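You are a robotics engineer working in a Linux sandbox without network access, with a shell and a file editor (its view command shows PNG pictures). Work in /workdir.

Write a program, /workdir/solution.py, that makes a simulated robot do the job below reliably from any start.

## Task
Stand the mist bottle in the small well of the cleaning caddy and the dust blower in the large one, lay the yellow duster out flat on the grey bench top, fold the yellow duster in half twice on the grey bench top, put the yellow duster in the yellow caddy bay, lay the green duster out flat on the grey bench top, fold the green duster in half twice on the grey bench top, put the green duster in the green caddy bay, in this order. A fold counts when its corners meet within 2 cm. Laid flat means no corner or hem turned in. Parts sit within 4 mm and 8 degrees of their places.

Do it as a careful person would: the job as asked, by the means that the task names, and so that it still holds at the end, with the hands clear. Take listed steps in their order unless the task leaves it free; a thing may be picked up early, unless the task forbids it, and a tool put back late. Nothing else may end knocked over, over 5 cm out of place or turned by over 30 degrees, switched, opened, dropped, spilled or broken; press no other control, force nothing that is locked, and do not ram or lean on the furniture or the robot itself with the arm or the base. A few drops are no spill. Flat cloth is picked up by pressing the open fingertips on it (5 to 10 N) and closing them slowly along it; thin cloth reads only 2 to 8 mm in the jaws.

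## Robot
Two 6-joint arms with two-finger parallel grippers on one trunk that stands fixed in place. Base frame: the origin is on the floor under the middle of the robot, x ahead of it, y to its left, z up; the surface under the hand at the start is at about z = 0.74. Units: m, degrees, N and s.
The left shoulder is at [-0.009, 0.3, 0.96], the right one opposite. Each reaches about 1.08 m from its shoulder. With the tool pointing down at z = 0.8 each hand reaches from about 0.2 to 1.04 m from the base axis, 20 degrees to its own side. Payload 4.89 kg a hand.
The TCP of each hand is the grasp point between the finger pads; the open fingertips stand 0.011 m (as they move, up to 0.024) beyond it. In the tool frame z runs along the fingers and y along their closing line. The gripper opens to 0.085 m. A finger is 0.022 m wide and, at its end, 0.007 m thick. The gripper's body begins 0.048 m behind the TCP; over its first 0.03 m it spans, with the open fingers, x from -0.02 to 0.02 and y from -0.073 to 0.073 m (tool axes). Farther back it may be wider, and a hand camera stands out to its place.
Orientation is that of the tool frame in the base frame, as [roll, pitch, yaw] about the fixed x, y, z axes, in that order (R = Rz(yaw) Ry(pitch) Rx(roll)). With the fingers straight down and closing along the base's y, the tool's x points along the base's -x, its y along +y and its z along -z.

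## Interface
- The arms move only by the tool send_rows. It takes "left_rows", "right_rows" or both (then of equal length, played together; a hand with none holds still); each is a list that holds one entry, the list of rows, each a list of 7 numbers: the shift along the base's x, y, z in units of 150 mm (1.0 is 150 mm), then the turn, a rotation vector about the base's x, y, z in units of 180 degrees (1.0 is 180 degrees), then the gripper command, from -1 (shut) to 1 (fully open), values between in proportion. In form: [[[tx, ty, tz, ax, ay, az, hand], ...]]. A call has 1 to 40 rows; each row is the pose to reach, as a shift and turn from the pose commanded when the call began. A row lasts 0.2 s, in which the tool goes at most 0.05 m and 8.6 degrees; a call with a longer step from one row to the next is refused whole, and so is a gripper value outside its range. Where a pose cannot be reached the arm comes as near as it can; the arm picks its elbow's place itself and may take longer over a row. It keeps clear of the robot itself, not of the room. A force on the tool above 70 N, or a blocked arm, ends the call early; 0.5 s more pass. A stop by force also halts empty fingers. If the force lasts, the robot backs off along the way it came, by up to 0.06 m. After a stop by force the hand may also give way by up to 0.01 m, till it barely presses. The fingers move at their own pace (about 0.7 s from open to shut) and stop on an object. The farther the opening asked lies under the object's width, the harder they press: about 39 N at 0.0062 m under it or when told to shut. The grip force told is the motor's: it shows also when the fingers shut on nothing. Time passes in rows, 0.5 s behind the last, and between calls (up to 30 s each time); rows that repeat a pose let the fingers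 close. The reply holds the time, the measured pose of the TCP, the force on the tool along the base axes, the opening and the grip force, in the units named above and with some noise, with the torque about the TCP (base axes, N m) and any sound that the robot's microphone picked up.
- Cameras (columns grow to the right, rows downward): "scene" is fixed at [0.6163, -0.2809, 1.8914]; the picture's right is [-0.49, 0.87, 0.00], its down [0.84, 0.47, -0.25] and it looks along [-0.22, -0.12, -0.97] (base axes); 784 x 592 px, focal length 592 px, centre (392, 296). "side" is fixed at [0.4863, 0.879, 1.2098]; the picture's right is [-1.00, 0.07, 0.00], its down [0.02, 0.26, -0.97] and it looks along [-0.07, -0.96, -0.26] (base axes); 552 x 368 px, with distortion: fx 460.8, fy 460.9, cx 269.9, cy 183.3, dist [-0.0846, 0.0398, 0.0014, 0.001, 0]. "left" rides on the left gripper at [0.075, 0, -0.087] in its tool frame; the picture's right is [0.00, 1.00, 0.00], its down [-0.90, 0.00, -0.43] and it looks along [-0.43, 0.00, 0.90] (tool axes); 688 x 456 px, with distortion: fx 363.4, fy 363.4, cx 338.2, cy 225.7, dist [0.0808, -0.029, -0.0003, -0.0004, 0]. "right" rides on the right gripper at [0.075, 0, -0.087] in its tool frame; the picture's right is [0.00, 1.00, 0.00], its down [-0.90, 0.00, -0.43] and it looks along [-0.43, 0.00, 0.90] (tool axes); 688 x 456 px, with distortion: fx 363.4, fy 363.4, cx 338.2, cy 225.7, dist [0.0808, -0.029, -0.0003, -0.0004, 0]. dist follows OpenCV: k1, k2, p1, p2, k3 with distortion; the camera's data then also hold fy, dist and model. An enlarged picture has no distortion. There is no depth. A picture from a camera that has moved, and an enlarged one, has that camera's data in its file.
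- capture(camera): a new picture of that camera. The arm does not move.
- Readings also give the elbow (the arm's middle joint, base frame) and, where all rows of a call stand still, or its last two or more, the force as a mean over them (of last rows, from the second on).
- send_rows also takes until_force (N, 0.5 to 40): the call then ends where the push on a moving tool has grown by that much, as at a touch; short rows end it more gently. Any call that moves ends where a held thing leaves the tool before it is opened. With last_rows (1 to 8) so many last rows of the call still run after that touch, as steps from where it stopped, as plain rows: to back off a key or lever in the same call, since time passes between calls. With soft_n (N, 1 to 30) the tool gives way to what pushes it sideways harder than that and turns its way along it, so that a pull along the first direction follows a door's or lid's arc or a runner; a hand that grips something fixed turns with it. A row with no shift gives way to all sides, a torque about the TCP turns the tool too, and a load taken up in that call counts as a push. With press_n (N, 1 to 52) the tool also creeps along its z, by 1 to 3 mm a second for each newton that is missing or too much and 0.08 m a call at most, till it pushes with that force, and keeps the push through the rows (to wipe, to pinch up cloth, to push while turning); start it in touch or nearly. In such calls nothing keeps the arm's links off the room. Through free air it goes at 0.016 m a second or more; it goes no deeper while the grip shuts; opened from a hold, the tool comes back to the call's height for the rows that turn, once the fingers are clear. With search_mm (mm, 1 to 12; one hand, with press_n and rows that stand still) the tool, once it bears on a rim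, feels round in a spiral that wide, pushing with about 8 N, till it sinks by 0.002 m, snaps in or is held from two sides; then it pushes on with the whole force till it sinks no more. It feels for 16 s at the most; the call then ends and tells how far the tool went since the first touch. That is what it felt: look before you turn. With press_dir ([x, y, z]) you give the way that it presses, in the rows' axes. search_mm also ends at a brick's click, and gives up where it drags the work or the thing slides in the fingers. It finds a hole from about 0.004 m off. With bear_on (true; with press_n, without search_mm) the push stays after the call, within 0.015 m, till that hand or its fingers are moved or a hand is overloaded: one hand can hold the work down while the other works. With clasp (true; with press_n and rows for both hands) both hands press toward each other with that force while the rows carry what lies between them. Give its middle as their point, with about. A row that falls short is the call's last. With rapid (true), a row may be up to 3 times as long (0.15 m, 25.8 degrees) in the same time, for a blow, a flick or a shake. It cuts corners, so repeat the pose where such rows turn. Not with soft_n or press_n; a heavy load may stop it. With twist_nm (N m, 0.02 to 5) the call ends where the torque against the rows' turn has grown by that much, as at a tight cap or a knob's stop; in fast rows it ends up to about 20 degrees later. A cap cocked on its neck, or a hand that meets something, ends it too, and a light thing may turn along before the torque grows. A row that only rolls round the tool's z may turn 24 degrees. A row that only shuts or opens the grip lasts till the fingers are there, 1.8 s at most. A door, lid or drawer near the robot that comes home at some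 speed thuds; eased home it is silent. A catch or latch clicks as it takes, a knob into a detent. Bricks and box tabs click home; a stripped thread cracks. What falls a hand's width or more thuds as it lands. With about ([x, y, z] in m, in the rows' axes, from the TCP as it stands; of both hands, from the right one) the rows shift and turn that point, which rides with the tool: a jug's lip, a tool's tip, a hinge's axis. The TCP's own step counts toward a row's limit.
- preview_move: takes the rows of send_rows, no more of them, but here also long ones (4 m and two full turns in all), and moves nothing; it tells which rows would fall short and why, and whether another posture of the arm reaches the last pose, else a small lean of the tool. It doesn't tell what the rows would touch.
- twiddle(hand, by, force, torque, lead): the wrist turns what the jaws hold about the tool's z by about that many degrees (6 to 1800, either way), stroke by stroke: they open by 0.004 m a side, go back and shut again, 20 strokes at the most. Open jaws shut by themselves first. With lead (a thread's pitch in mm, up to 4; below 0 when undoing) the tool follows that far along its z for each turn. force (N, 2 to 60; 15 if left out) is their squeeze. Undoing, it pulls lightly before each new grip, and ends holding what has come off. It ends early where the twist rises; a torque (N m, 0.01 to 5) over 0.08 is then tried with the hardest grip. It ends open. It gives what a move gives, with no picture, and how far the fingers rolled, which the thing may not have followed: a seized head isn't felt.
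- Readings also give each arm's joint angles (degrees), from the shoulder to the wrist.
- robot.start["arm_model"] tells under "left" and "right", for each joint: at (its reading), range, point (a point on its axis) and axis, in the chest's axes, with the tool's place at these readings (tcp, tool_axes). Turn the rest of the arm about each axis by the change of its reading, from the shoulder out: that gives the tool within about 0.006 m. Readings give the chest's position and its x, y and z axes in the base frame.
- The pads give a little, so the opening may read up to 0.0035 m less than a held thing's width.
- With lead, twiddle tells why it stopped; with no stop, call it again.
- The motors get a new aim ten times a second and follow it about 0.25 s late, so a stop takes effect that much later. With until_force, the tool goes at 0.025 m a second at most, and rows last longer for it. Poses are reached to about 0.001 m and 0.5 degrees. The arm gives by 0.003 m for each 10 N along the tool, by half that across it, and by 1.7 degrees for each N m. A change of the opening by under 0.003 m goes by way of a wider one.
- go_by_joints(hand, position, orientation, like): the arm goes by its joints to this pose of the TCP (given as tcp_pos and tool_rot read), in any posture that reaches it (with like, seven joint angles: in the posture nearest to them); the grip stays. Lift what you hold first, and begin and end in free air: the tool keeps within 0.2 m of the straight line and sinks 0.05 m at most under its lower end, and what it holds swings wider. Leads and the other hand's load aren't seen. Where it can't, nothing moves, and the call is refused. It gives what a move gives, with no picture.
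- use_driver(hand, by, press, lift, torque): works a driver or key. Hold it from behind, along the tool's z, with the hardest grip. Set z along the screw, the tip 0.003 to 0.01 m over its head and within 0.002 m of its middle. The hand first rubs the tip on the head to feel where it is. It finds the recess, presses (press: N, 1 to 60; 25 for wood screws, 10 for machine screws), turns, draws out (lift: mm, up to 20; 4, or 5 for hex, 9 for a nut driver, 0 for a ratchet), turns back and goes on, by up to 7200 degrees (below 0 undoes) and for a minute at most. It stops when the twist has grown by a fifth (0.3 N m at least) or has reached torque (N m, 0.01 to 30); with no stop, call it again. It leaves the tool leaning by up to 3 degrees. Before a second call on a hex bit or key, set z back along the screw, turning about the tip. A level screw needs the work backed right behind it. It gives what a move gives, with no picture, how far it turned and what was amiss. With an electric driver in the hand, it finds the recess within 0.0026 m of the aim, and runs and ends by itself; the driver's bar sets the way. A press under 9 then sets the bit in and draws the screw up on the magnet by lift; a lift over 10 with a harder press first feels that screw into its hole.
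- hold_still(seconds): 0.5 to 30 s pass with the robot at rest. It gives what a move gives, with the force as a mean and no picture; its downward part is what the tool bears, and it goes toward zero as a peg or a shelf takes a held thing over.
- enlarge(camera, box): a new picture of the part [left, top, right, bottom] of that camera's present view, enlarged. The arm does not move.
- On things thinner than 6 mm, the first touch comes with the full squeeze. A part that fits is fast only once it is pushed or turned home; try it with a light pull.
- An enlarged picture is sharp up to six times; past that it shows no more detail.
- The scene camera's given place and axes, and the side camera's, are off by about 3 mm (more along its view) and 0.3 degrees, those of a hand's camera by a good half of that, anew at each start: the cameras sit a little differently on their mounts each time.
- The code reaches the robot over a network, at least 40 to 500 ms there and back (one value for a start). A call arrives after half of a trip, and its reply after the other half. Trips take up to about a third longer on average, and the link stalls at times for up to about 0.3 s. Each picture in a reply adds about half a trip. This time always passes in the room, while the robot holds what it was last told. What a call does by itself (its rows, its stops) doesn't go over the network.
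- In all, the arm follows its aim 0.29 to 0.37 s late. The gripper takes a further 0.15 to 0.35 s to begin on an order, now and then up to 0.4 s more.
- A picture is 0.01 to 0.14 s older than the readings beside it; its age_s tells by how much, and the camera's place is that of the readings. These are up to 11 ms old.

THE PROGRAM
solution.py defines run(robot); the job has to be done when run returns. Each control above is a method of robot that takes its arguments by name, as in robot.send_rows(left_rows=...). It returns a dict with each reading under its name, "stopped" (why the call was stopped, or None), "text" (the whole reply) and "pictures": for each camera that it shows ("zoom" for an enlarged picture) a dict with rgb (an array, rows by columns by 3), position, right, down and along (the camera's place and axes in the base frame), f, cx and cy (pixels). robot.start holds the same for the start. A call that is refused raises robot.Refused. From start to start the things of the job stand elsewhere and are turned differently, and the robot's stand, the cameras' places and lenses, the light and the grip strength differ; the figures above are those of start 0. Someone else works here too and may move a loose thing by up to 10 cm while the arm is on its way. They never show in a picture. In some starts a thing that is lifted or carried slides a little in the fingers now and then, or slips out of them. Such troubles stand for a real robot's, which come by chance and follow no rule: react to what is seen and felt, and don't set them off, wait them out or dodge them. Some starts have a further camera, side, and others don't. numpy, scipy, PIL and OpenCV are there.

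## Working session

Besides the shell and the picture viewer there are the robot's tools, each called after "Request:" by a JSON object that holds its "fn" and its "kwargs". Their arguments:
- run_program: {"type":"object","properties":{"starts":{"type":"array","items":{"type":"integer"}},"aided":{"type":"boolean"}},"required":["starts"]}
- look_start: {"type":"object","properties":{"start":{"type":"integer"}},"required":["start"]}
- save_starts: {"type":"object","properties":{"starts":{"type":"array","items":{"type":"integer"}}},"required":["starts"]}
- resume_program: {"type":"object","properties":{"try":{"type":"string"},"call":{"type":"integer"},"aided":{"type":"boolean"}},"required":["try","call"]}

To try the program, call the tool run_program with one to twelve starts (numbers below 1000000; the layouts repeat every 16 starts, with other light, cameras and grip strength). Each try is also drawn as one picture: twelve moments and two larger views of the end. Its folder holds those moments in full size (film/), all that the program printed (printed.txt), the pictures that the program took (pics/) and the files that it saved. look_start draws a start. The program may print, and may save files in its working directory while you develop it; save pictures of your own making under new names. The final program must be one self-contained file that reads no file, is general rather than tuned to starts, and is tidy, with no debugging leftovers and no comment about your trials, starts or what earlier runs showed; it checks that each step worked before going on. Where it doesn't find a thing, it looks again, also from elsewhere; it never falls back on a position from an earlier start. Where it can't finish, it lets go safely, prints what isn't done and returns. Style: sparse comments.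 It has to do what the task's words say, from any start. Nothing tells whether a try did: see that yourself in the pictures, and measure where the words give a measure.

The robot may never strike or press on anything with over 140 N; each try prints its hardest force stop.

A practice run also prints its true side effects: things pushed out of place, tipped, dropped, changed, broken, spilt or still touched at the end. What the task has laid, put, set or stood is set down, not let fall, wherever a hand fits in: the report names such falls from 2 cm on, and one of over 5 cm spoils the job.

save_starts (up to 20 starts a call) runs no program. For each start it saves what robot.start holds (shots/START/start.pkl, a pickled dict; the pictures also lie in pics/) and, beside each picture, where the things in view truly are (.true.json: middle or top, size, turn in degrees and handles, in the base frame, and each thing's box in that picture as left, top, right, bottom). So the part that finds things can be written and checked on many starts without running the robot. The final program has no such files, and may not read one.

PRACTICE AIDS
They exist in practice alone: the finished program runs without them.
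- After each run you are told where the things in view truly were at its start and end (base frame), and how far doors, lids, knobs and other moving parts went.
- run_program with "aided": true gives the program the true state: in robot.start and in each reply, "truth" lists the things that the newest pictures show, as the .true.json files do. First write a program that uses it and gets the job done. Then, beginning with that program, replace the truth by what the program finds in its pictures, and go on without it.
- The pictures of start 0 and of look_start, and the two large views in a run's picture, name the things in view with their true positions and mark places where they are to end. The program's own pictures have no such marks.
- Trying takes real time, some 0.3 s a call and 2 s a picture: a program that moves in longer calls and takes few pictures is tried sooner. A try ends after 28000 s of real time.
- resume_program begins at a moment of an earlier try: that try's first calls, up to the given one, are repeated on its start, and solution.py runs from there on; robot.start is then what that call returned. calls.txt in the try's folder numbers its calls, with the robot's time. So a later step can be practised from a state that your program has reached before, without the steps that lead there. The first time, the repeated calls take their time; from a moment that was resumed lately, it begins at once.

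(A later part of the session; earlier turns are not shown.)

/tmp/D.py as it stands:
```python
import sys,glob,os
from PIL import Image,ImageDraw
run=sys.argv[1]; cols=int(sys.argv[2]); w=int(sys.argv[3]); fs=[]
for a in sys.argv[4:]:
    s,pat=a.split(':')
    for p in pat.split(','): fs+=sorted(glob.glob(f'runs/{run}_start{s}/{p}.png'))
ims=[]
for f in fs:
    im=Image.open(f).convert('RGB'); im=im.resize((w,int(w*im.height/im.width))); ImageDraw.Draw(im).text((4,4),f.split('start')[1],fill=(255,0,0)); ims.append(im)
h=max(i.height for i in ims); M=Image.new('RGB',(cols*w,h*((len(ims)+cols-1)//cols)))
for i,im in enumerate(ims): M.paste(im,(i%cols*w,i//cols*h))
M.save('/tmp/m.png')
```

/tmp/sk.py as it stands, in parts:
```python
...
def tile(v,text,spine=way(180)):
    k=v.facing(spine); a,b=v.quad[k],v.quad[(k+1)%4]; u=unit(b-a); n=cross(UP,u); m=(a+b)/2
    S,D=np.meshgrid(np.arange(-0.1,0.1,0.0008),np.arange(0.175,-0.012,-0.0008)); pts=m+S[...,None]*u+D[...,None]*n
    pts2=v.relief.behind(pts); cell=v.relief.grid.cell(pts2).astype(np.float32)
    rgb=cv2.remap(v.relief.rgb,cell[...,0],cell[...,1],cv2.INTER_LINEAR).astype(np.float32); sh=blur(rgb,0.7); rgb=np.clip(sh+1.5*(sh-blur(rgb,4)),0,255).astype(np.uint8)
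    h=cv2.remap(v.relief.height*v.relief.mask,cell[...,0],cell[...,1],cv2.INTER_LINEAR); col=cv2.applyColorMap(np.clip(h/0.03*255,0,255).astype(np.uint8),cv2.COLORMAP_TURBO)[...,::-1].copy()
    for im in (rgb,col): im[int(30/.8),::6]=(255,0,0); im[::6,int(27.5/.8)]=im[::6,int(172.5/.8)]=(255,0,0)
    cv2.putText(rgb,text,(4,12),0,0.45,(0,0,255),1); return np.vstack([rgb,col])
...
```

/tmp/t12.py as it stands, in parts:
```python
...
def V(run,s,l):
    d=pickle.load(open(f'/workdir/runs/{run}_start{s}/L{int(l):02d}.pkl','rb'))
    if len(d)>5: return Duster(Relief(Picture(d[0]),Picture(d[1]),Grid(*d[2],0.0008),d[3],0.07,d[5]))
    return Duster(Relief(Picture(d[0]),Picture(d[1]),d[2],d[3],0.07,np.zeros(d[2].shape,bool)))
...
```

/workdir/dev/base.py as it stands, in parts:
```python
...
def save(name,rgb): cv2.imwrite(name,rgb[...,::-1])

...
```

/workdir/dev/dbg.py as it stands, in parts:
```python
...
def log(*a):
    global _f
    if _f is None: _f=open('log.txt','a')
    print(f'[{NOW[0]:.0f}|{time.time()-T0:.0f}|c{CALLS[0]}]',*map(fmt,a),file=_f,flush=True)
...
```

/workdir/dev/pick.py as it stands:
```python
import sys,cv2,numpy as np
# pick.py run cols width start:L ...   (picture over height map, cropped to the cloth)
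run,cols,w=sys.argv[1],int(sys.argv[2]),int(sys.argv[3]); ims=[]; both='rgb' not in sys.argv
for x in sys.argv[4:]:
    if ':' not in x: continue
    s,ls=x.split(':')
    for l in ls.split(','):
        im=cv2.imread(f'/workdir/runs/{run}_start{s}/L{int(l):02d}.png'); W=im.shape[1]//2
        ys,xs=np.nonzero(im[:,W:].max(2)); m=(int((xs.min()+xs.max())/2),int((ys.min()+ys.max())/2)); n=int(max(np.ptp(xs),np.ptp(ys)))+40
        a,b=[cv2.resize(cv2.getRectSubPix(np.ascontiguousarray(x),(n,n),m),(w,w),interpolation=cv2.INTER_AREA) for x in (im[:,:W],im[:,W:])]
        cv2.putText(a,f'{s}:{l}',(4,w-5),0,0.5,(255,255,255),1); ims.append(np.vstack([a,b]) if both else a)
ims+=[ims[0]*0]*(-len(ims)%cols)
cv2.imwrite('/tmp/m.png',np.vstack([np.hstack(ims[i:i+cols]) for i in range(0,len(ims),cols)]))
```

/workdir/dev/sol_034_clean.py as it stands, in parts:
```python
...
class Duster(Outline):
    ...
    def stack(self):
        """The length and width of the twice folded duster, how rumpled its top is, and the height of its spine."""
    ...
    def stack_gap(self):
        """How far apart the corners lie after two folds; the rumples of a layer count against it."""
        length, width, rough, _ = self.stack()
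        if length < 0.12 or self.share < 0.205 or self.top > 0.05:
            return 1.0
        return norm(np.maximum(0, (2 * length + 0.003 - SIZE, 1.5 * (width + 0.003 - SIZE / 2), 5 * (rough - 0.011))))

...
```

```bash
cd /workdir; grep -h "MISHAP\|TIGHT\|INBAY\|STOW" runs/034_start*/log.txt -H | cut -c15-210 | grep -v "not in the fingers"; head -12 runs/034_start461/calls.txt | cut -c1-250; ls runs/034_start461/pics | head -8; cat runs/034_start461/pics/$(ls runs/034_start461/pics | grep json | tail -1) | head -c 700
cd /tmp; cat > b1.py <<'E'
from sk import *
ims=[]
for d in sorted(glob.glob(f'/workdir/runs/{sys.argv[1]}_start*')):
    s=d.split('start')[1]; last=None
    for l in open(d+'/log.txt'):
        w=l.split()
        if len(w)>2 and w[1]=='look': last=int(w[2][1:])
        if len(w)>1 and w[1]=='STOW':
            for n in (last,last+1):
                v=V(sys.argv[1],s,n); st=v.stack(); ims.append(tile(v,f'{s}:{n} d{st[0]*1000:.0f} w{st[1]*1000:.0f} g{v.stack_gap()*1000:.0f} b{st[3]*1000:.0f}'))
ims+=[ims[0]*0]*(-len(ims)%8); save('/tmp/m.png',np.vstack([np.hstack(ims[i:i+8]) for i in range(0,len(ims),8)]))
E
python3 b1.py 034; cp m.png m0.png; cd /workdir; python3 /tmp/D.py 034 4 500 '460:Gy' '461:G*' '462:Gy' '463:Gy' '464:Gy' '466:Gy' '470:Gy' '471:Gy'
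```

```text
460/log.txt:[61|95|c34] MISHAP out of reach left [0.5298, 0.3983, 0.9872] [180.0, 3.9, 179.9] F[0.1, -1.8, -0.1] w=0.0853 ff=0.0 right [0.4375, 0.017, 0.9455] [-175.1, 21.3, 27.9] F[0.0, 1.5, -0.1
460/log.txt:[900|4042|c439] STOW {left:(86.57 0)}
460/log.txt:[934|4218|c457] INBAY 0.01154 0 [-0.008,0.005] [-3.624,11.537,-21.093,33.949]
460/log.txt:[974|4386|c479] MISHAP the duster is out of sight left [0.5584, 0.44, 0.9998] [-179.9, 0.0, -179.9] F[-0.18, -0.31, -0.13] w=0.0834 ff=0.1 right [0.7109, 0.0556, 1.1345] [177.6, 3.6, 1
461/log.txt:[90|138|c39] MISHAP stopped in row 9 (right hand): the held thing left the tool; the commanded pose is now the measured one left [0.5598, 0.392, 0.9984] [179.7, -0.1, 179.9] F[-0.7, 0.
461/log.txt:[598|2432|c279] STOW {right:(86.75 0)}
461/log.txt:[638|2659|c298] INBAY 0.01805 0 [-0.007,0.002] [-15.092,15.751,8.808,34.201]
461/log.txt:[880|3692|c415] STOW {right:(83.12 0)}
461/log.txt:[920|3915|c435] INBAY 0.01419 0 [-0.005,0.01] [5.296,13.162,-11.704,22.213]
461/log.txt:[927|3928|c441] INBAY 0.0173 0 [-0.007,0.002] [-11.108,14.084,10.055,34.655]
462/log.txt:[814|3603|c377] STOW {right:(89.05 0)}
462/log.txt:[848|3767|c395] INBAY 0.009552 0 [-0.005,0.003] [-16.296,9.552,-0.647,27.589]
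462/log.txt:[1207|5664|c567] MISHAP stopped in row 9 (left hand): the held thing left the tool; the commanded pose is now the measured one left [0.7629, 0.1075, 0.7992] [-179.7, 0.1, -137.4] F[-0.
463/log.txt:[101|155|c51] TIGHT (-0.01524 38 [0.368,0.207,1.049] [0.474,-0.348,1.09])
463/log.txt:[326|1250|c160] STOW {right:(88.96 0)}
463/log.txt:[356|1403|c177] INBAY 0.03408 0 [-0.004,0.001] [33.341,7.045,-23.887,21.388]
463/log.txt:[1047|4425|c519] STOW {right:(87.8 0)}
463/log.txt:[1080|4619|c537] INBAY 0.0233 0 [-0.003,-0.004] [21.679,8.529,-2.197,23.232]
464/log.txt:[99|152|c50] TIGHT (-0.02217 38 [0.353,0.229,1.109] [0.432,-0.3,1.134])
464/log.txt:[291|994|c141] TIGHT (-0.005375 28 [0.828,0.269,0.898] [0.72,0.076,0.947])
464/log.txt:[378|1457|c181] STOW {right:(-88.68 0)}
464/log.txt:[411|1652|c199] INBAY 0.01113 0 [-0.01,-0.001] [7.211,8.09,2.526,34.137]
464/log.txt:[488|2062|c236] TIGHT (-0.0118 28 [0.806,0.237,0.904] [0.959,-0.108,0.84])
466/log.txt:[374|1491|c169] STOW {left:(88.68 0)}
466/log.txt:[410|1644|c187] INBAY 0.0284 0 [-0.002,0.004] [15.947,23.495,-12.836,30.373]
466/log.txt:[470|1992|c215] MISHAP stopped in row 13 (right hand): the held thing left the tool; the commanded pose is now the measured one left [0.7732, 0.0793, 1.0884] [179.2, -0.4, -134.5] F[1.
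466/log.txt:[572|2577|c259] MISHAP stopped in row 14 (left hand): the held thing left the tool; the commanded pose is now the measured one left [0.7364, 0.0832, 1.0901] [-179.9, -0.2, -140.1] F[-0
466/log.txt:[1070|4626|c496] STOW {left:(-86.77 0)}
466/log.txt:[1103|4836|c510] TIGHT (-0.01254 76 [0.56,0.44,1.] [0.325,-0.193,1.135])
466/log.txt:[1107|4846|c514] INBAY 0.05246 0 [-0.012,-0.007] [-0.374,21.973,47.634,30.355]
466/log.txt:[1114|4866|c520] TIGHT (-0.05225 76 [0.54,0.403,1.018] [0.286,-0.233,1.141])
466/log.txt:[1120|4873|c521] MISHAP stopped in row 11 (right hand): the arm was blocked; the commanded pose is now the measured one left [0.5186, 0.3596, 1.0401] [-179.7, -0.3, 179.8] F[1.2, 1.4, 
466/log.txt:[1126|4895|c528] TIGHT (-0.05198 76 [0.56,0.44,1.] [0.28,-0.201,1.135])
467/log.txt:[63|117|c29] MISHAP out of reach left [0.4721, -0.0333, 0.944] [174.9, 20.9, -27.5] F[-0.1, 0.0, 0.1] w=0.0851 ff=0.0 right [0.5664, -0.4852, 0.988] [179.3, 3.8, -175.2] F[0.4, 0.2, -0
467/log.txt:[1158|5482|c507] TIGHT (-0.004559 28 [0.825,0.207,0.968] [0.879,-0.143,1.017])
468/log.txt:[266|755|c124] TIGHT (-0.002892 28 [0.83,0.254,0.898] [0.721,0.065,0.947])
469/log.txt:[97|151|c39] MISHAP stopped in row 8 (right hand): the held thing left the tool; the commanded pose is now the measured one left [0.5604, 0.4394, 0.998] [-179.9, 0.0, -179.9] F[-1.7, 1
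469/log.txt:[420|1538|c189] TIGHT (-0.03189 28 [0.856,0.191,0.88] [0.902,-0.121,0.914])
470/log.txt:[1056|4070|c434] STOW {left:(-88.88 0)}
470/log.txt:[1096|4243|c452] INBAY 0.01811 0 [-0.013,0.002] [5.384,11.709,12.724,27.878]
470/log.txt:[1171|4612|c483] MISHAP stopped in row 12 (right hand): the held thing left the tool; the commanded pose is now the measured one left [0.7777, 0.0916, 1.0525] [179.7, -8.0, -137.5] F[1
471/log.txt:[1225|5913|c615] STOW {right:(89.44 0)}
471/log.txt:[1260|6107|c635] INBAY 0.01261 0 [-0.014,-0.002] [0.888,10.335,7.172,23.34]
1 3.4 s send_rows
2 3.6 s capture
3 3.8 s capture
4 6.5 s send_rows
5 6.7 s capture
6 6.9 s capture
7 11.8 s send_rows
8 12.0 s capture
9 15.3 s send_rows
10 15.4 s capture
11 20.8 s send_rows
12 20.9 s capture
000_left.json
000_left.png
000_right.json
000_right.png
000_scene.json
000_scene.png
000_side.json
000_side.png
{"position": [0.4046, -0.4623, 0.9194], "right": [-1.0, -0.0046, 0.0046], "down": [0.0002, 0.6925, 0.7214], "along": [-0.0066, 0.7214, -0.6924], "f": 756.3, "cx": 349.2, "cy": 273.3, "age_s": 0.039}
```

View /tmp/m0.png

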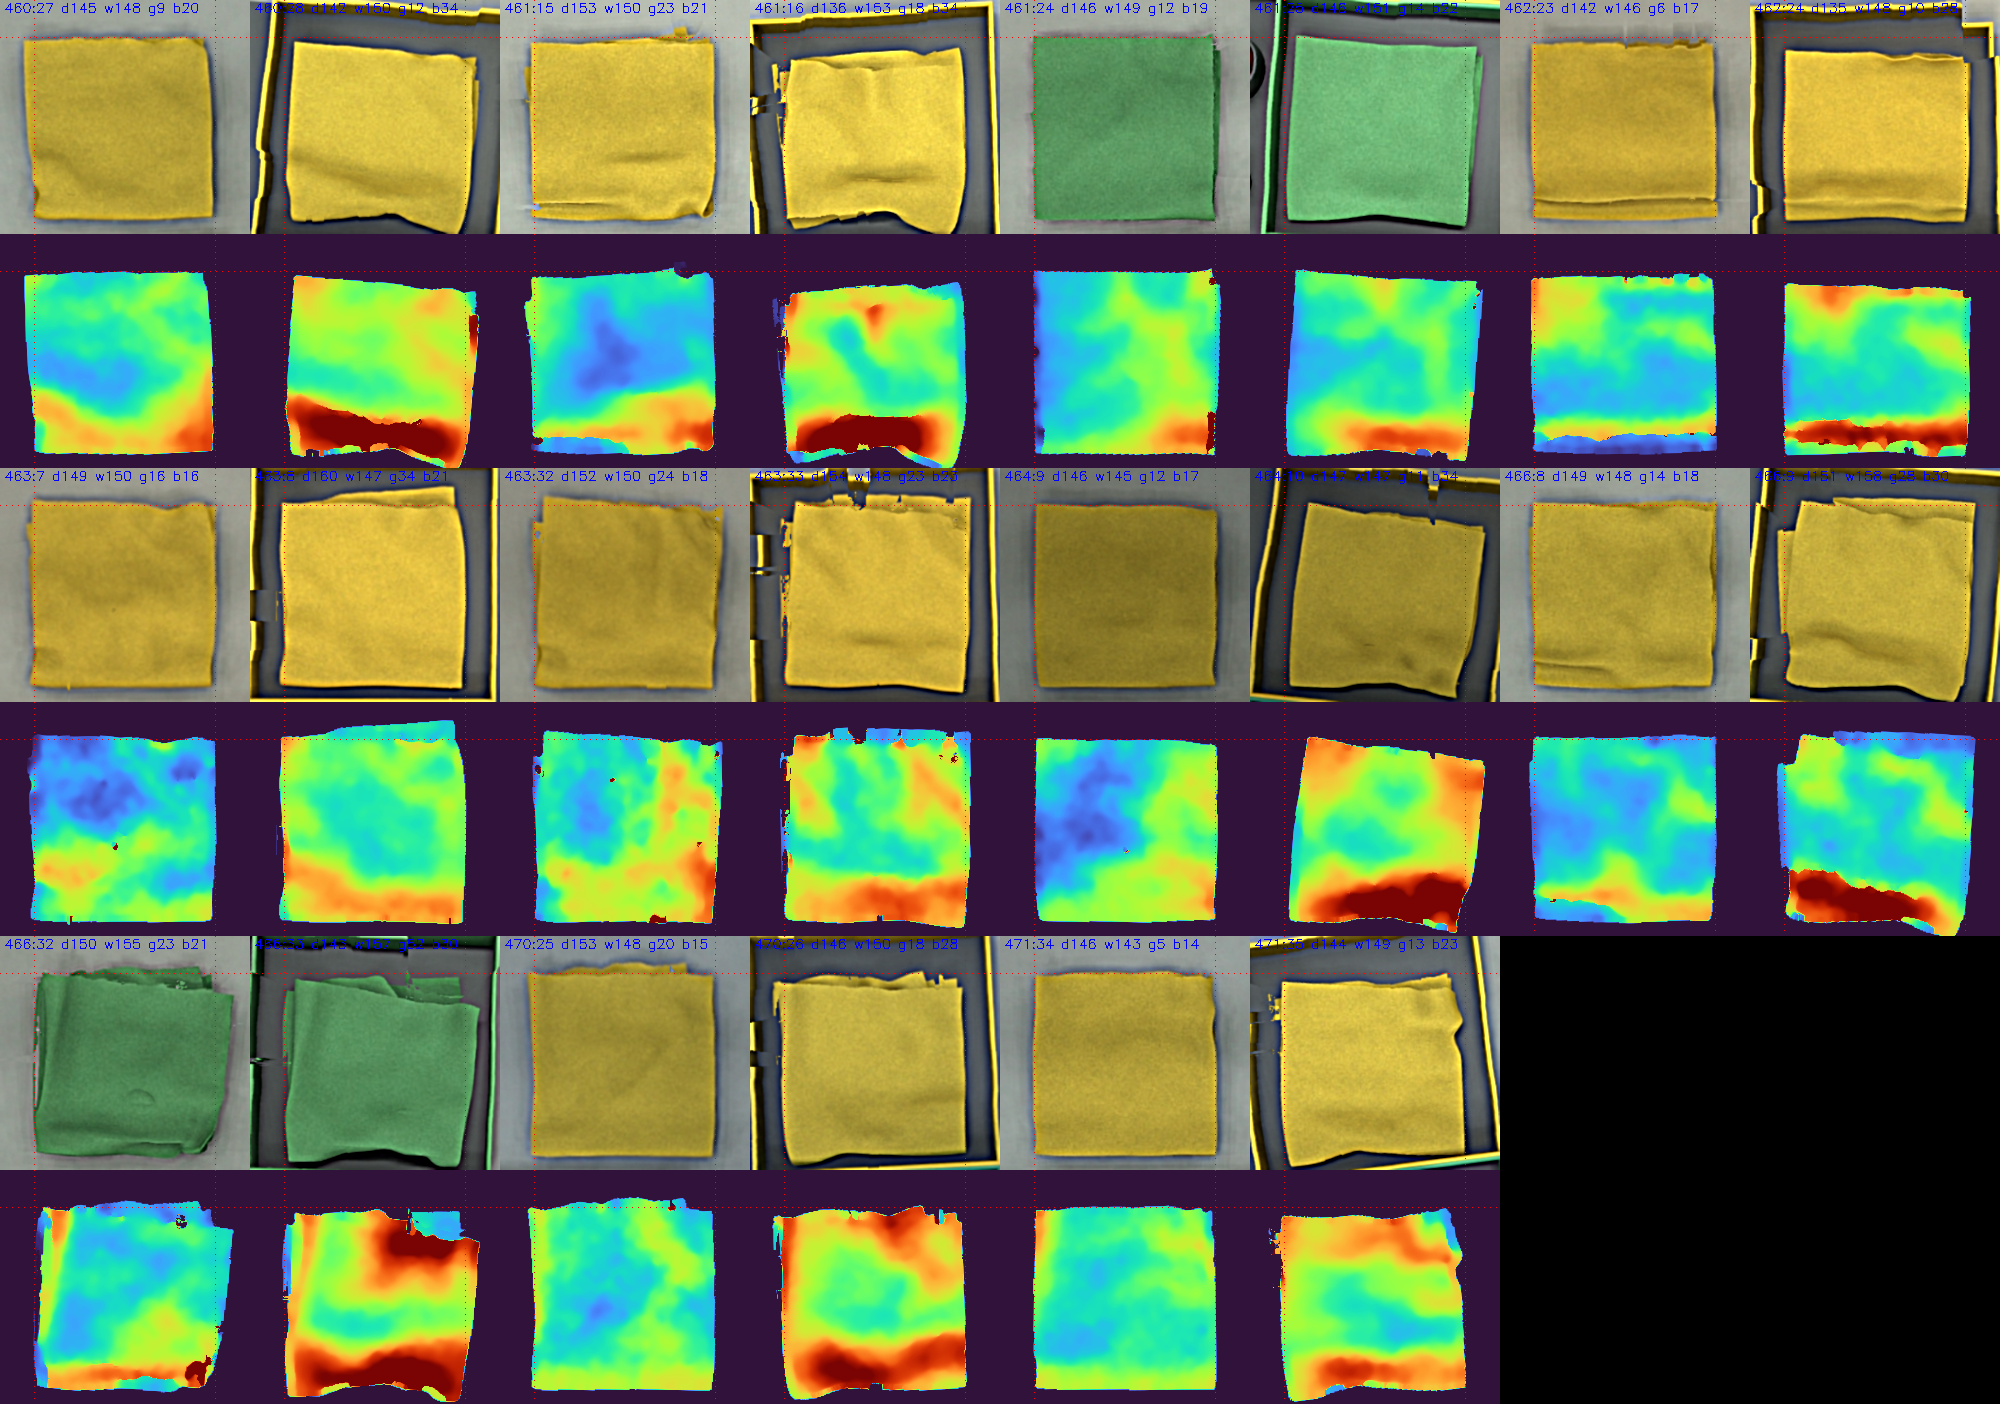

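View /tmp/m.png

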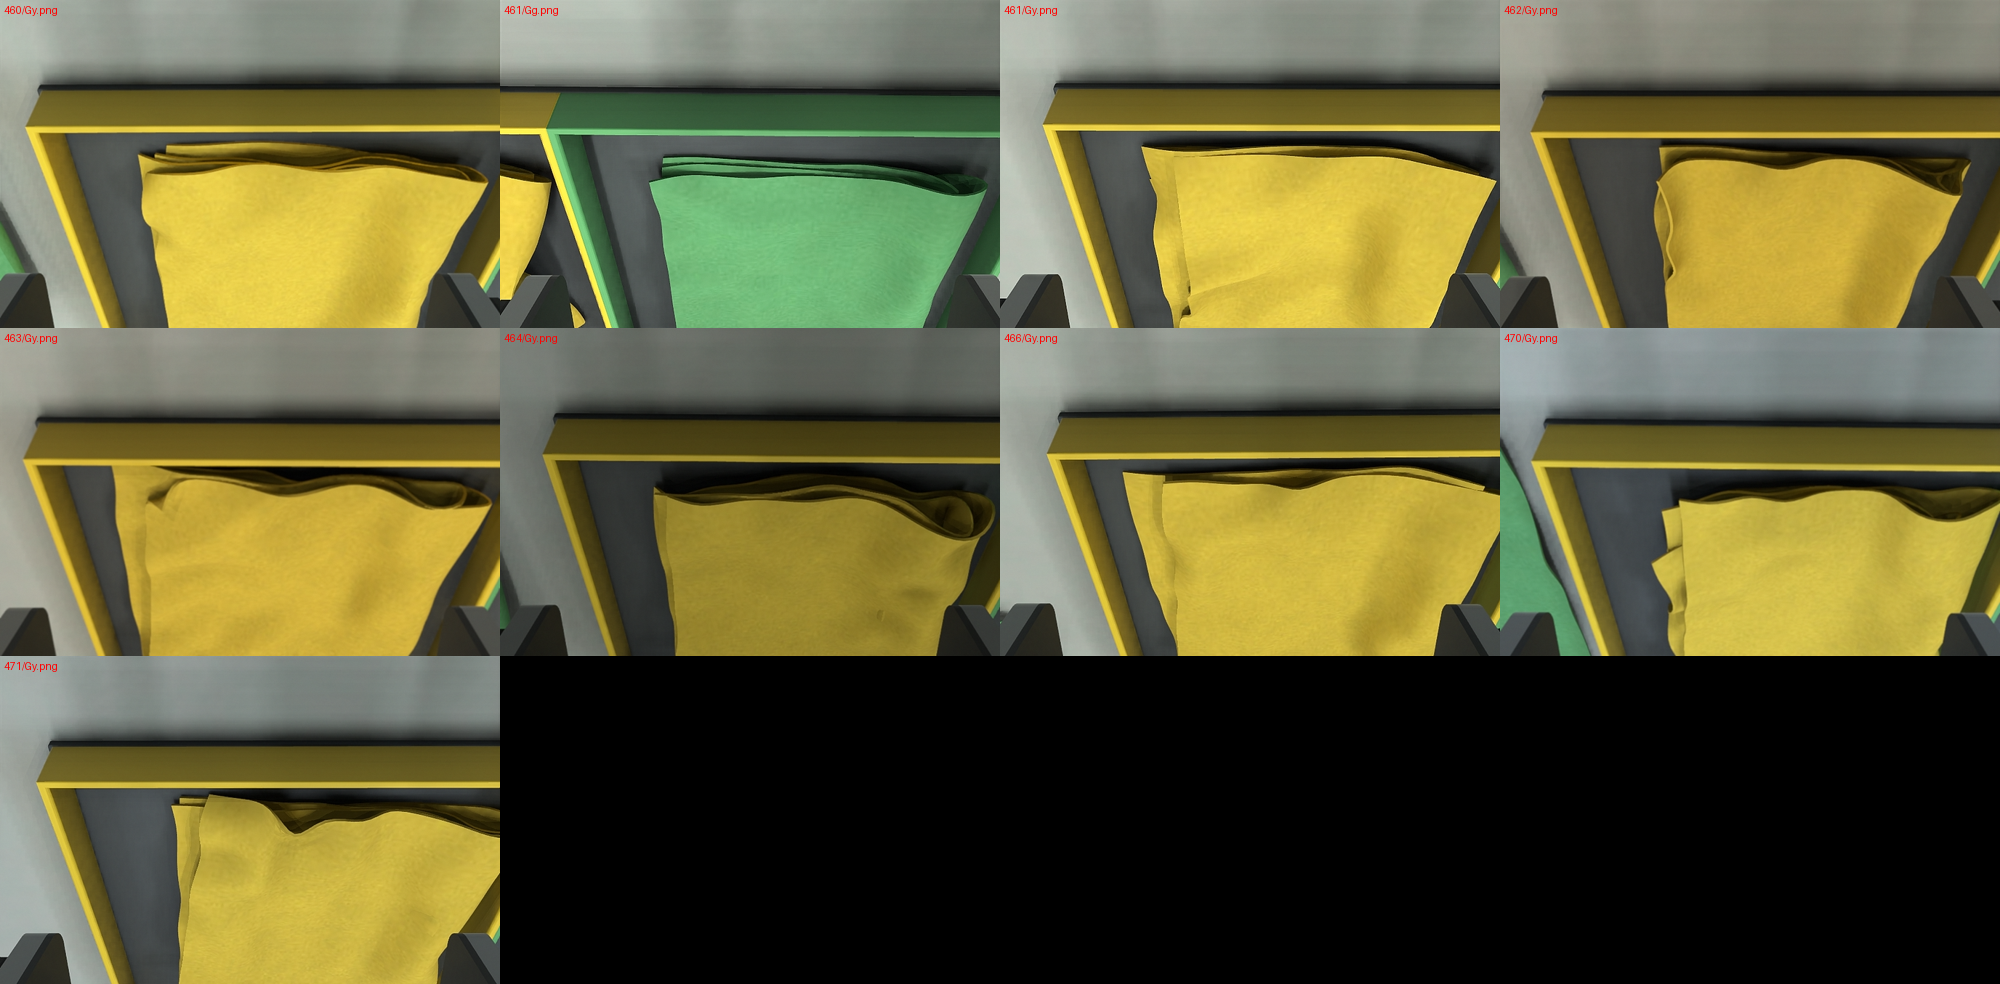

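```bash
cd /workdir; python3 dev/pick.py 034 10 200 471:23,24,25,26,27,28,29,30,31,32 469:16,17,18,19,20,22,23,24,25,26 465:24,25,26,27,28,29,30,31,32,10 470:8,10,11,12,14,16,17,18,19,20 465:11,12,13,14,15,16,17,18,19,21 464:21,22,23,24,25,26,27,28,29,30 467:28,29,30,31,32,33,34,35,19,20 rgb; grep -h " look L\(2[3-9]\|3[0-2]\)" runs/034_start471/log.txt | cut -d' ' -f3,6-16 | cut -c1-170
```

```text
L23 0.9764 sides [0.29,0.286,0.287,0.288] top 0.01 wavy 0.01502 blunt [0.021,0.003,0.005,0.001] keen [31.,76.,69.,77.]
L24 0.9577 sides [0.279,0.284,0.289,0.288] top 0.011 wavy 0.01547 blunt [0.022,0.001,0.004,0.003] keen [27.,80.,70.,71.]
L25 0.9575 sides [0.287,0.291,0.284,0.285] top 0.0135 wavy 0.01573 blunt [0.002,0.003,0.016,0.022] keen [76.,69.,72.,28.]
L26 0.9436 sides [0.281,0.283,0.287,0.292] top 0.0155 wavy 0.01854 blunt [0.026,0.025,0.004,0.008] keen [27.,36.,71.,83.]
L27 0.9387 sides [0.285,0.285,0.281,0.288] top 0.0175 wavy 0.01738 blunt [0.016,0.002,0.017,0.024] keen [49.,76.,74.,30.]
L28 0.9492 sides [0.288,0.287,0.277,0.288] top 0.0115 wavy 0.0176 blunt [0.013,0.003,0.008,0.025] keen [51.,71.,67.,29.]
L29 0.9601 sides [0.287,0.287,0.284,0.288] top 0.0115 wavy 0.01664 blunt [0.012,0.006,0.005,0.023] keen [49.,62.,78.,32.]
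L30 0.9684 sides [0.29,0.293,0.286,0.286] top 0.012 wavy 0.01714 blunt [0.014,0.007,0.006,0.024] keen [56.,56.,74.,31.]
L31 0.9566 sides [0.289,0.29,0.28,0.286] top 0.0125 wavy 0.01638 blunt [0.015,0.006,0.005,0.023] keen [61.,67.,68.,30.]
L32 0.9521 sides [0.285,0.289,0.282,0.285] top 0.0135 wavy 0.01657 blunt [0.013,0.004,0.004,0.023] keen [49.,79.,70.,31.]
```

View /tmp/m.png

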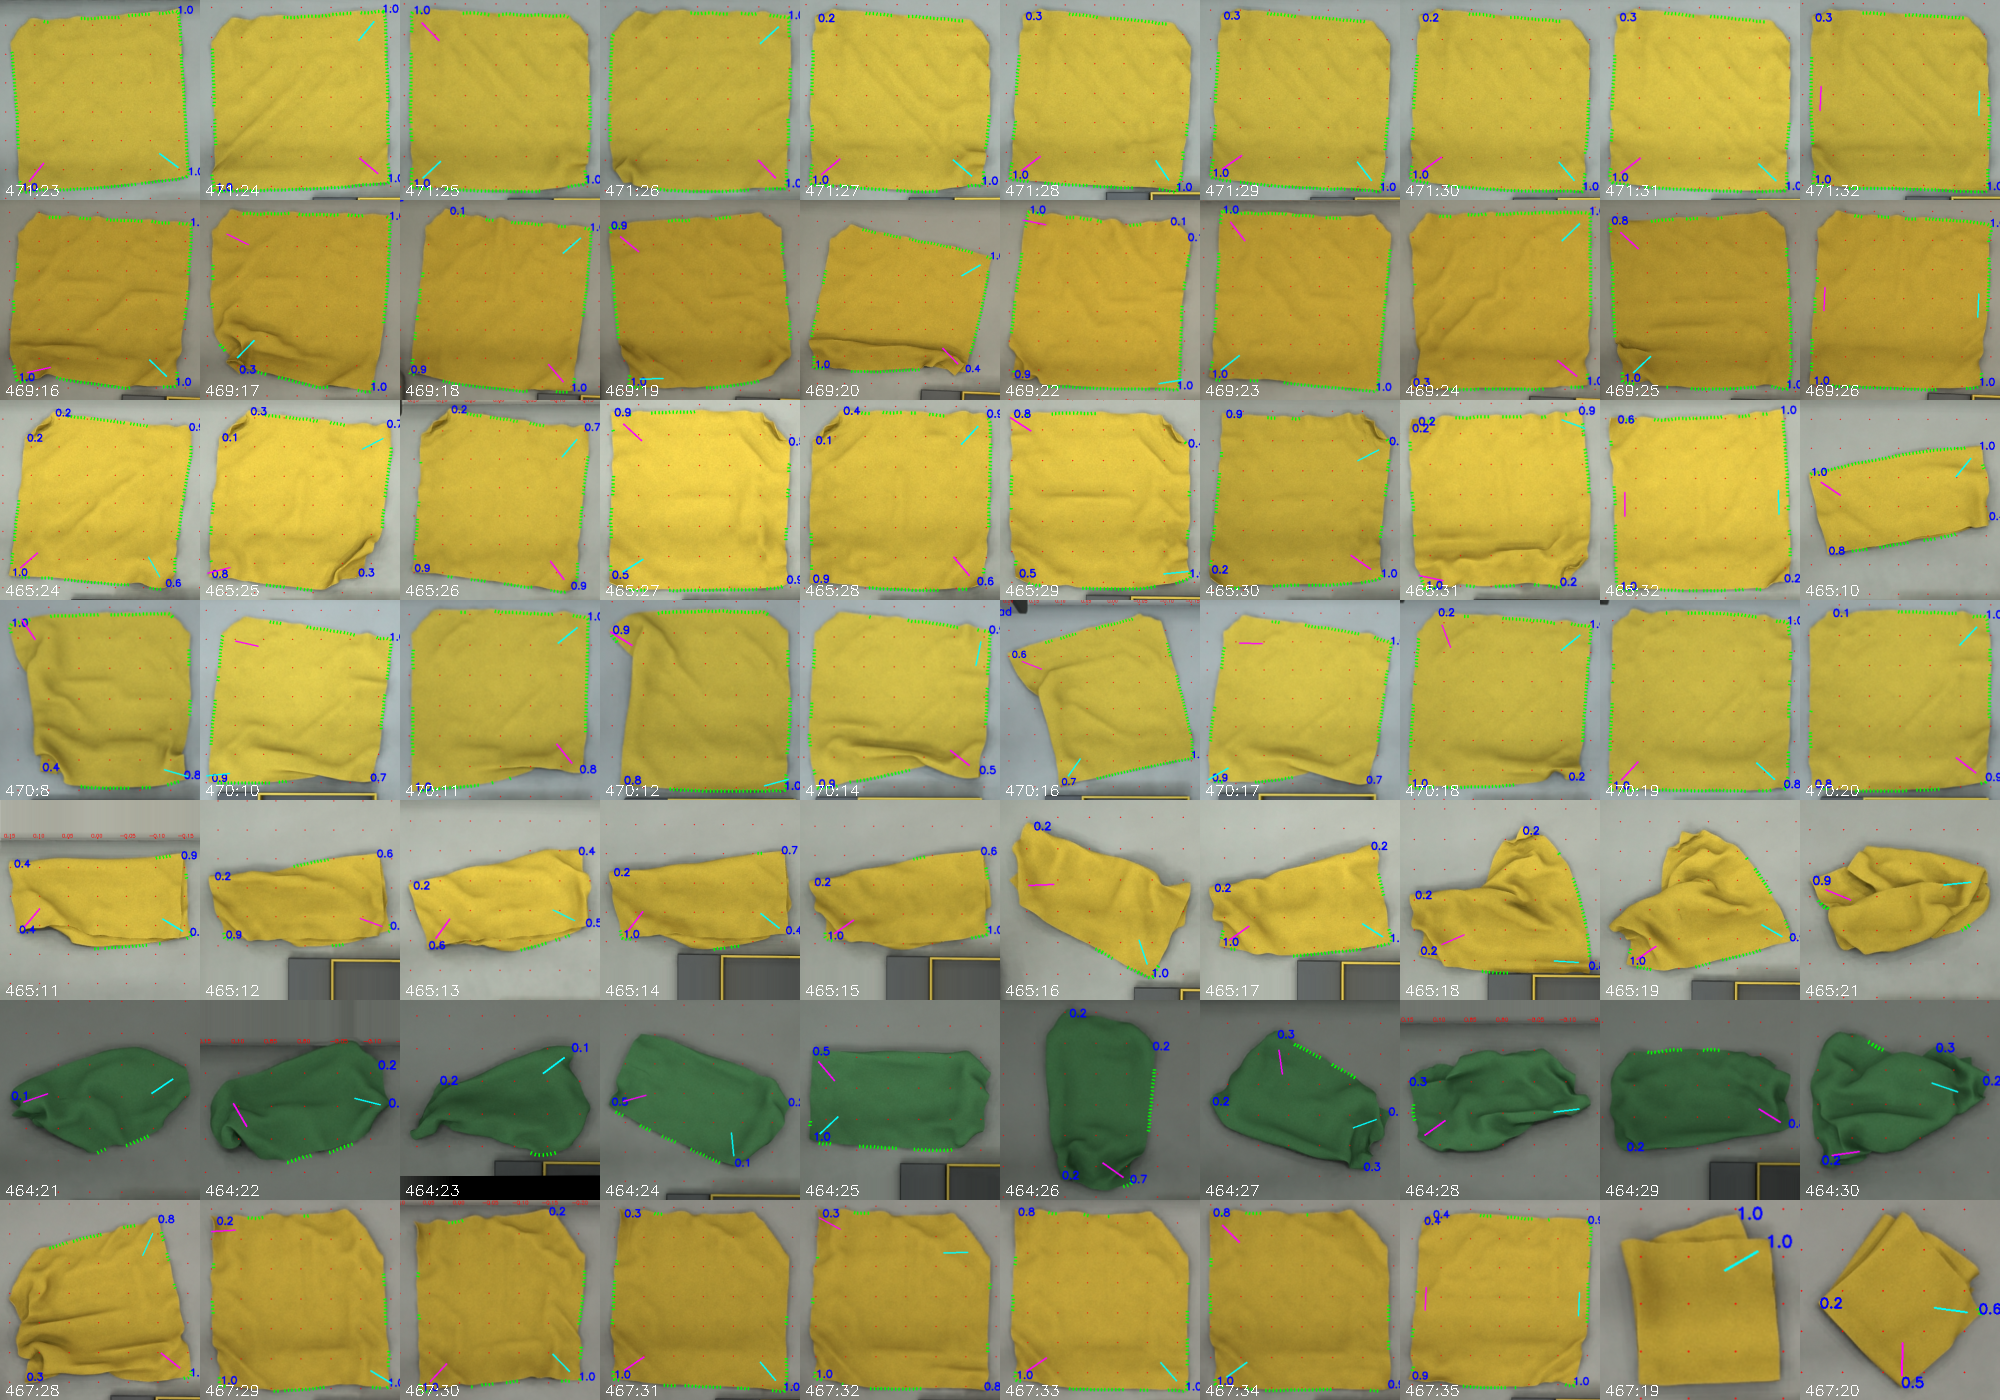

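```bash
cd /workdir; ls dev; cat dev/build.py; wc -l dev/*.py; grep -n "TIME_ALLOWED\|time\.\|import " dev/*.py | grep -v sol_0 | head -50
```

```text
__pycache__
base.py
build.py
cloth.py
cloth_015.py
cloth_018.py
cloth_020.py
cloth_024.py
cloth_025.py
cloth_028.py
cloth_029.py
cloth_030.py
cloth_031.py
cloth_032.py
cloth_033.py
cloth_old.py
corn.py
corner_t.py
counter
data
dbg.py
exp025.txt
extra.py
fake.py
hands.py
hands_023.py
job.py
lib.py
lib_015.py
lib_018.py
lib_020.py
lib_022.py
lib_023.py
mkset.py
montage.py
ol_t.py
pick.py
plan_t.py
pol_t.py
seat.py
seat_023.py
seq.py
sharp_t.py
show.py
sight.py
sight_022.py
sight_023.py
sol_030.txt
sol_034.py
sol_034_clean.py
stereo_t.py
story.py
top.py
"""python3 dev/build.py [debug] : writes solution.py as one file"""
import sys,re
debug='debug' in sys.argv
HEAD='"""Stands a mist bottle and a dust blower in a caddy\'s wells, then lays out, folds and stows two dusters."""\n'
def part(name):
    out=[]
    for l in open(f'/workdir/dev/{name}.py').read().split('\n'):
        if re.match(r'from \w+ import \*',l): continue
        if debug: out.append(l)
        elif l.rstrip().endswith('#D'): continue
        else: out.append(l.replace('#F ',''))
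    return '\n'.join(out).strip('\n')
names=['lib']+(['dbg'] if debug else [])+['sight','hands','seat','cloth','job']+(['extra'] if debug else [])
s=HEAD+'\n\n\n'.join(map(part,names))+'\n'
if debug: s=s.replace("sys.path.insert(0,'/workdir/dev')\n",'').replace('import lib\n','').replace('lib.Arms','Arms')
open('/workdir/solution.py','w').write(s); print(len(s.split('\n')),'lines')
   281 dev/base.py
    16 dev/build.py
   774 dev/cloth.py
   540 dev/cloth_015.py
   626 dev/cloth_018.py
   672 dev/cloth_020.py
   679 dev/cloth_024.py
   726 dev/cloth_025.py
   691 dev/cloth_028.py
   699 dev/cloth_029.py
   682 dev/cloth_030.py
   722 dev/cloth_031.py
   724 dev/cloth_032.py
   748 dev/cloth_033.py
   370 dev/cloth_old.py
    15 dev/corn.py
    46 dev/corner_t.py
    83 dev/dbg.py
    16 dev/extra.py
    70 dev/fake.py
   180 dev/hands.py
   172 dev/hands_023.py
    36 dev/job.py
   471 dev/lib.py
   392 dev/lib_015.py
   401 dev/lib_018.py
   408 dev/lib_020.py
   448 dev/lib_022.py
   460 dev/lib_023.py
    33 dev/mkset.py
    17 dev/montage.py
    13 dev/ol_t.py
    13 dev/pick.py
    12 dev/plan_t.py
    17 dev/pol_t.py
   243 dev/seat.py
   205 dev/seat_023.py
    21 dev/seq.py
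    14 dev/sharp_t.py
    12 dev/show.py
   251 dev/sight.py
   237 dev/sight_022.py
   249 dev/sight_023.py
  2058 dev/sol_034.py
  1879 dev/sol_034_clean.py
     6 dev/stereo_t.py
    31 dev/story.py
    14 dev/top.py
 17473 total
dev/base.py:1:import time
dev/base.py:2:import numpy as np, cv2
dev/base.py:3:from scipy.spatial.transform import Rotation as Rot, Slerp
dev/base.py:36:        s.robot=robot; s.r=robot.start; s.t0=time.time()
dev/base.py:95:        print(f"[{s.r['time_s']:.1f}|{time.time()-s.t0:.0f}]",*a,flush=True)
dev/base.py:100:import os, re
dev/base.py:108:def _log(s,*a): LOG(f"[{s.r['time_s']:.1f}|{time.time()-s.t0:.0f}|c{s.calls}]",*a)
dev/build.py:2:import sys,re
dev/build.py:8:        if re.match(r'from \w+ import \*',l): continue
dev/build.py:15:if debug: s=s.replace("sys.path.insert(0,'/workdir/dev')\n",'').replace('import lib\n','').replace('lib.Arms','Arms')
dev/cloth.py:1:from hands import *  #D
dev/cloth.py:8:TIME_ALLOWED = 1250
dev/cloth.py:543:            if self.a.now['time_s'] > TIME_ALLOWED:
dev/cloth_015.py:1:from dbg import *  #D
dev/cloth_015.py:2:import itertools  #D
dev/cloth_015.py:3:from collections import namedtuple  #D
dev/cloth_015.py:455:            if time.time() - T0 > P.get('limit', 1e9): break  #D
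dev/cloth_015.py:519:    import glob  #D
dev/cloth_018.py:1:from dbg import *  #D
dev/cloth_018.py:2:import itertools  #D
dev/cloth_018.py:3:from collections import namedtuple  #D
dev/cloth_018.py:537:            if time.time() - T0 > P.get('limit', 1e9): break  #D
dev/cloth_018.py:614:    import glob  #D
dev/cloth_020.py:1:from dbg import *  #D
dev/cloth_020.py:2:import itertools, functools  #D
dev/cloth_020.py:3:from collections import namedtuple  #D
dev/cloth_020.py:556:            if time.time() - T0 > P.get('limit', 1e9): break  #D
dev/cloth_020.py:660:    import glob  #D
dev/cloth_024.py:1:from hands import *  #D
dev/cloth_024.py:505:            if time.time() - T0 > P['limit']: raise TimeoutError  #D
dev/cloth_025.py:1:from hands import *  #D
dev/cloth_025.py:505:            if time.time() - T0 > P['limit']: raise TimeoutError  #D
dev/cloth_028.py:1:from hands import *  #D
dev/cloth_028.py:511:            if time.time() - T0 > P['limit']: raise TimeoutError  #D
dev/cloth_029.py:1:from hands import *  #D
dev/cloth_029.py:510:            if time.time() - T0 > P['limit']: raise TimeoutError  #D
dev/cloth_030.py:1:from hands import *  #D
dev/cloth_030.py:498:            if time.time() - T0 > P['limit']: raise TimeoutError  #D
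dev/cloth_031.py:1:from hands import *  #D
dev/cloth_031.py:517:            if time.time() - T0 > P['limit']: raise TimeoutError  #D
dev/cloth_032.py:1:from hands import *  #D
dev/cloth_032.py:518:            if time.time() - T0 > P['limit']: raise TimeoutError  #D
dev/cloth_033.py:1:from hands import *  #D
dev/cloth_033.py:519:            if time.time() - T0 > P['limit']: raise TimeoutError  #D
dev/cloth_old.py:1:from dbg import *
dev/cloth_old.py:2:import itertools
dev/cloth_old.py:345:    import glob
dev/corn.py:1:import sys; sys.path.insert(0,'/workdir/dev')
dev/corn.py:2:from mkset import *
dev/corner_t.py:1:import sys,glob; sys.path.insert(0,'/workdir/dev')
```

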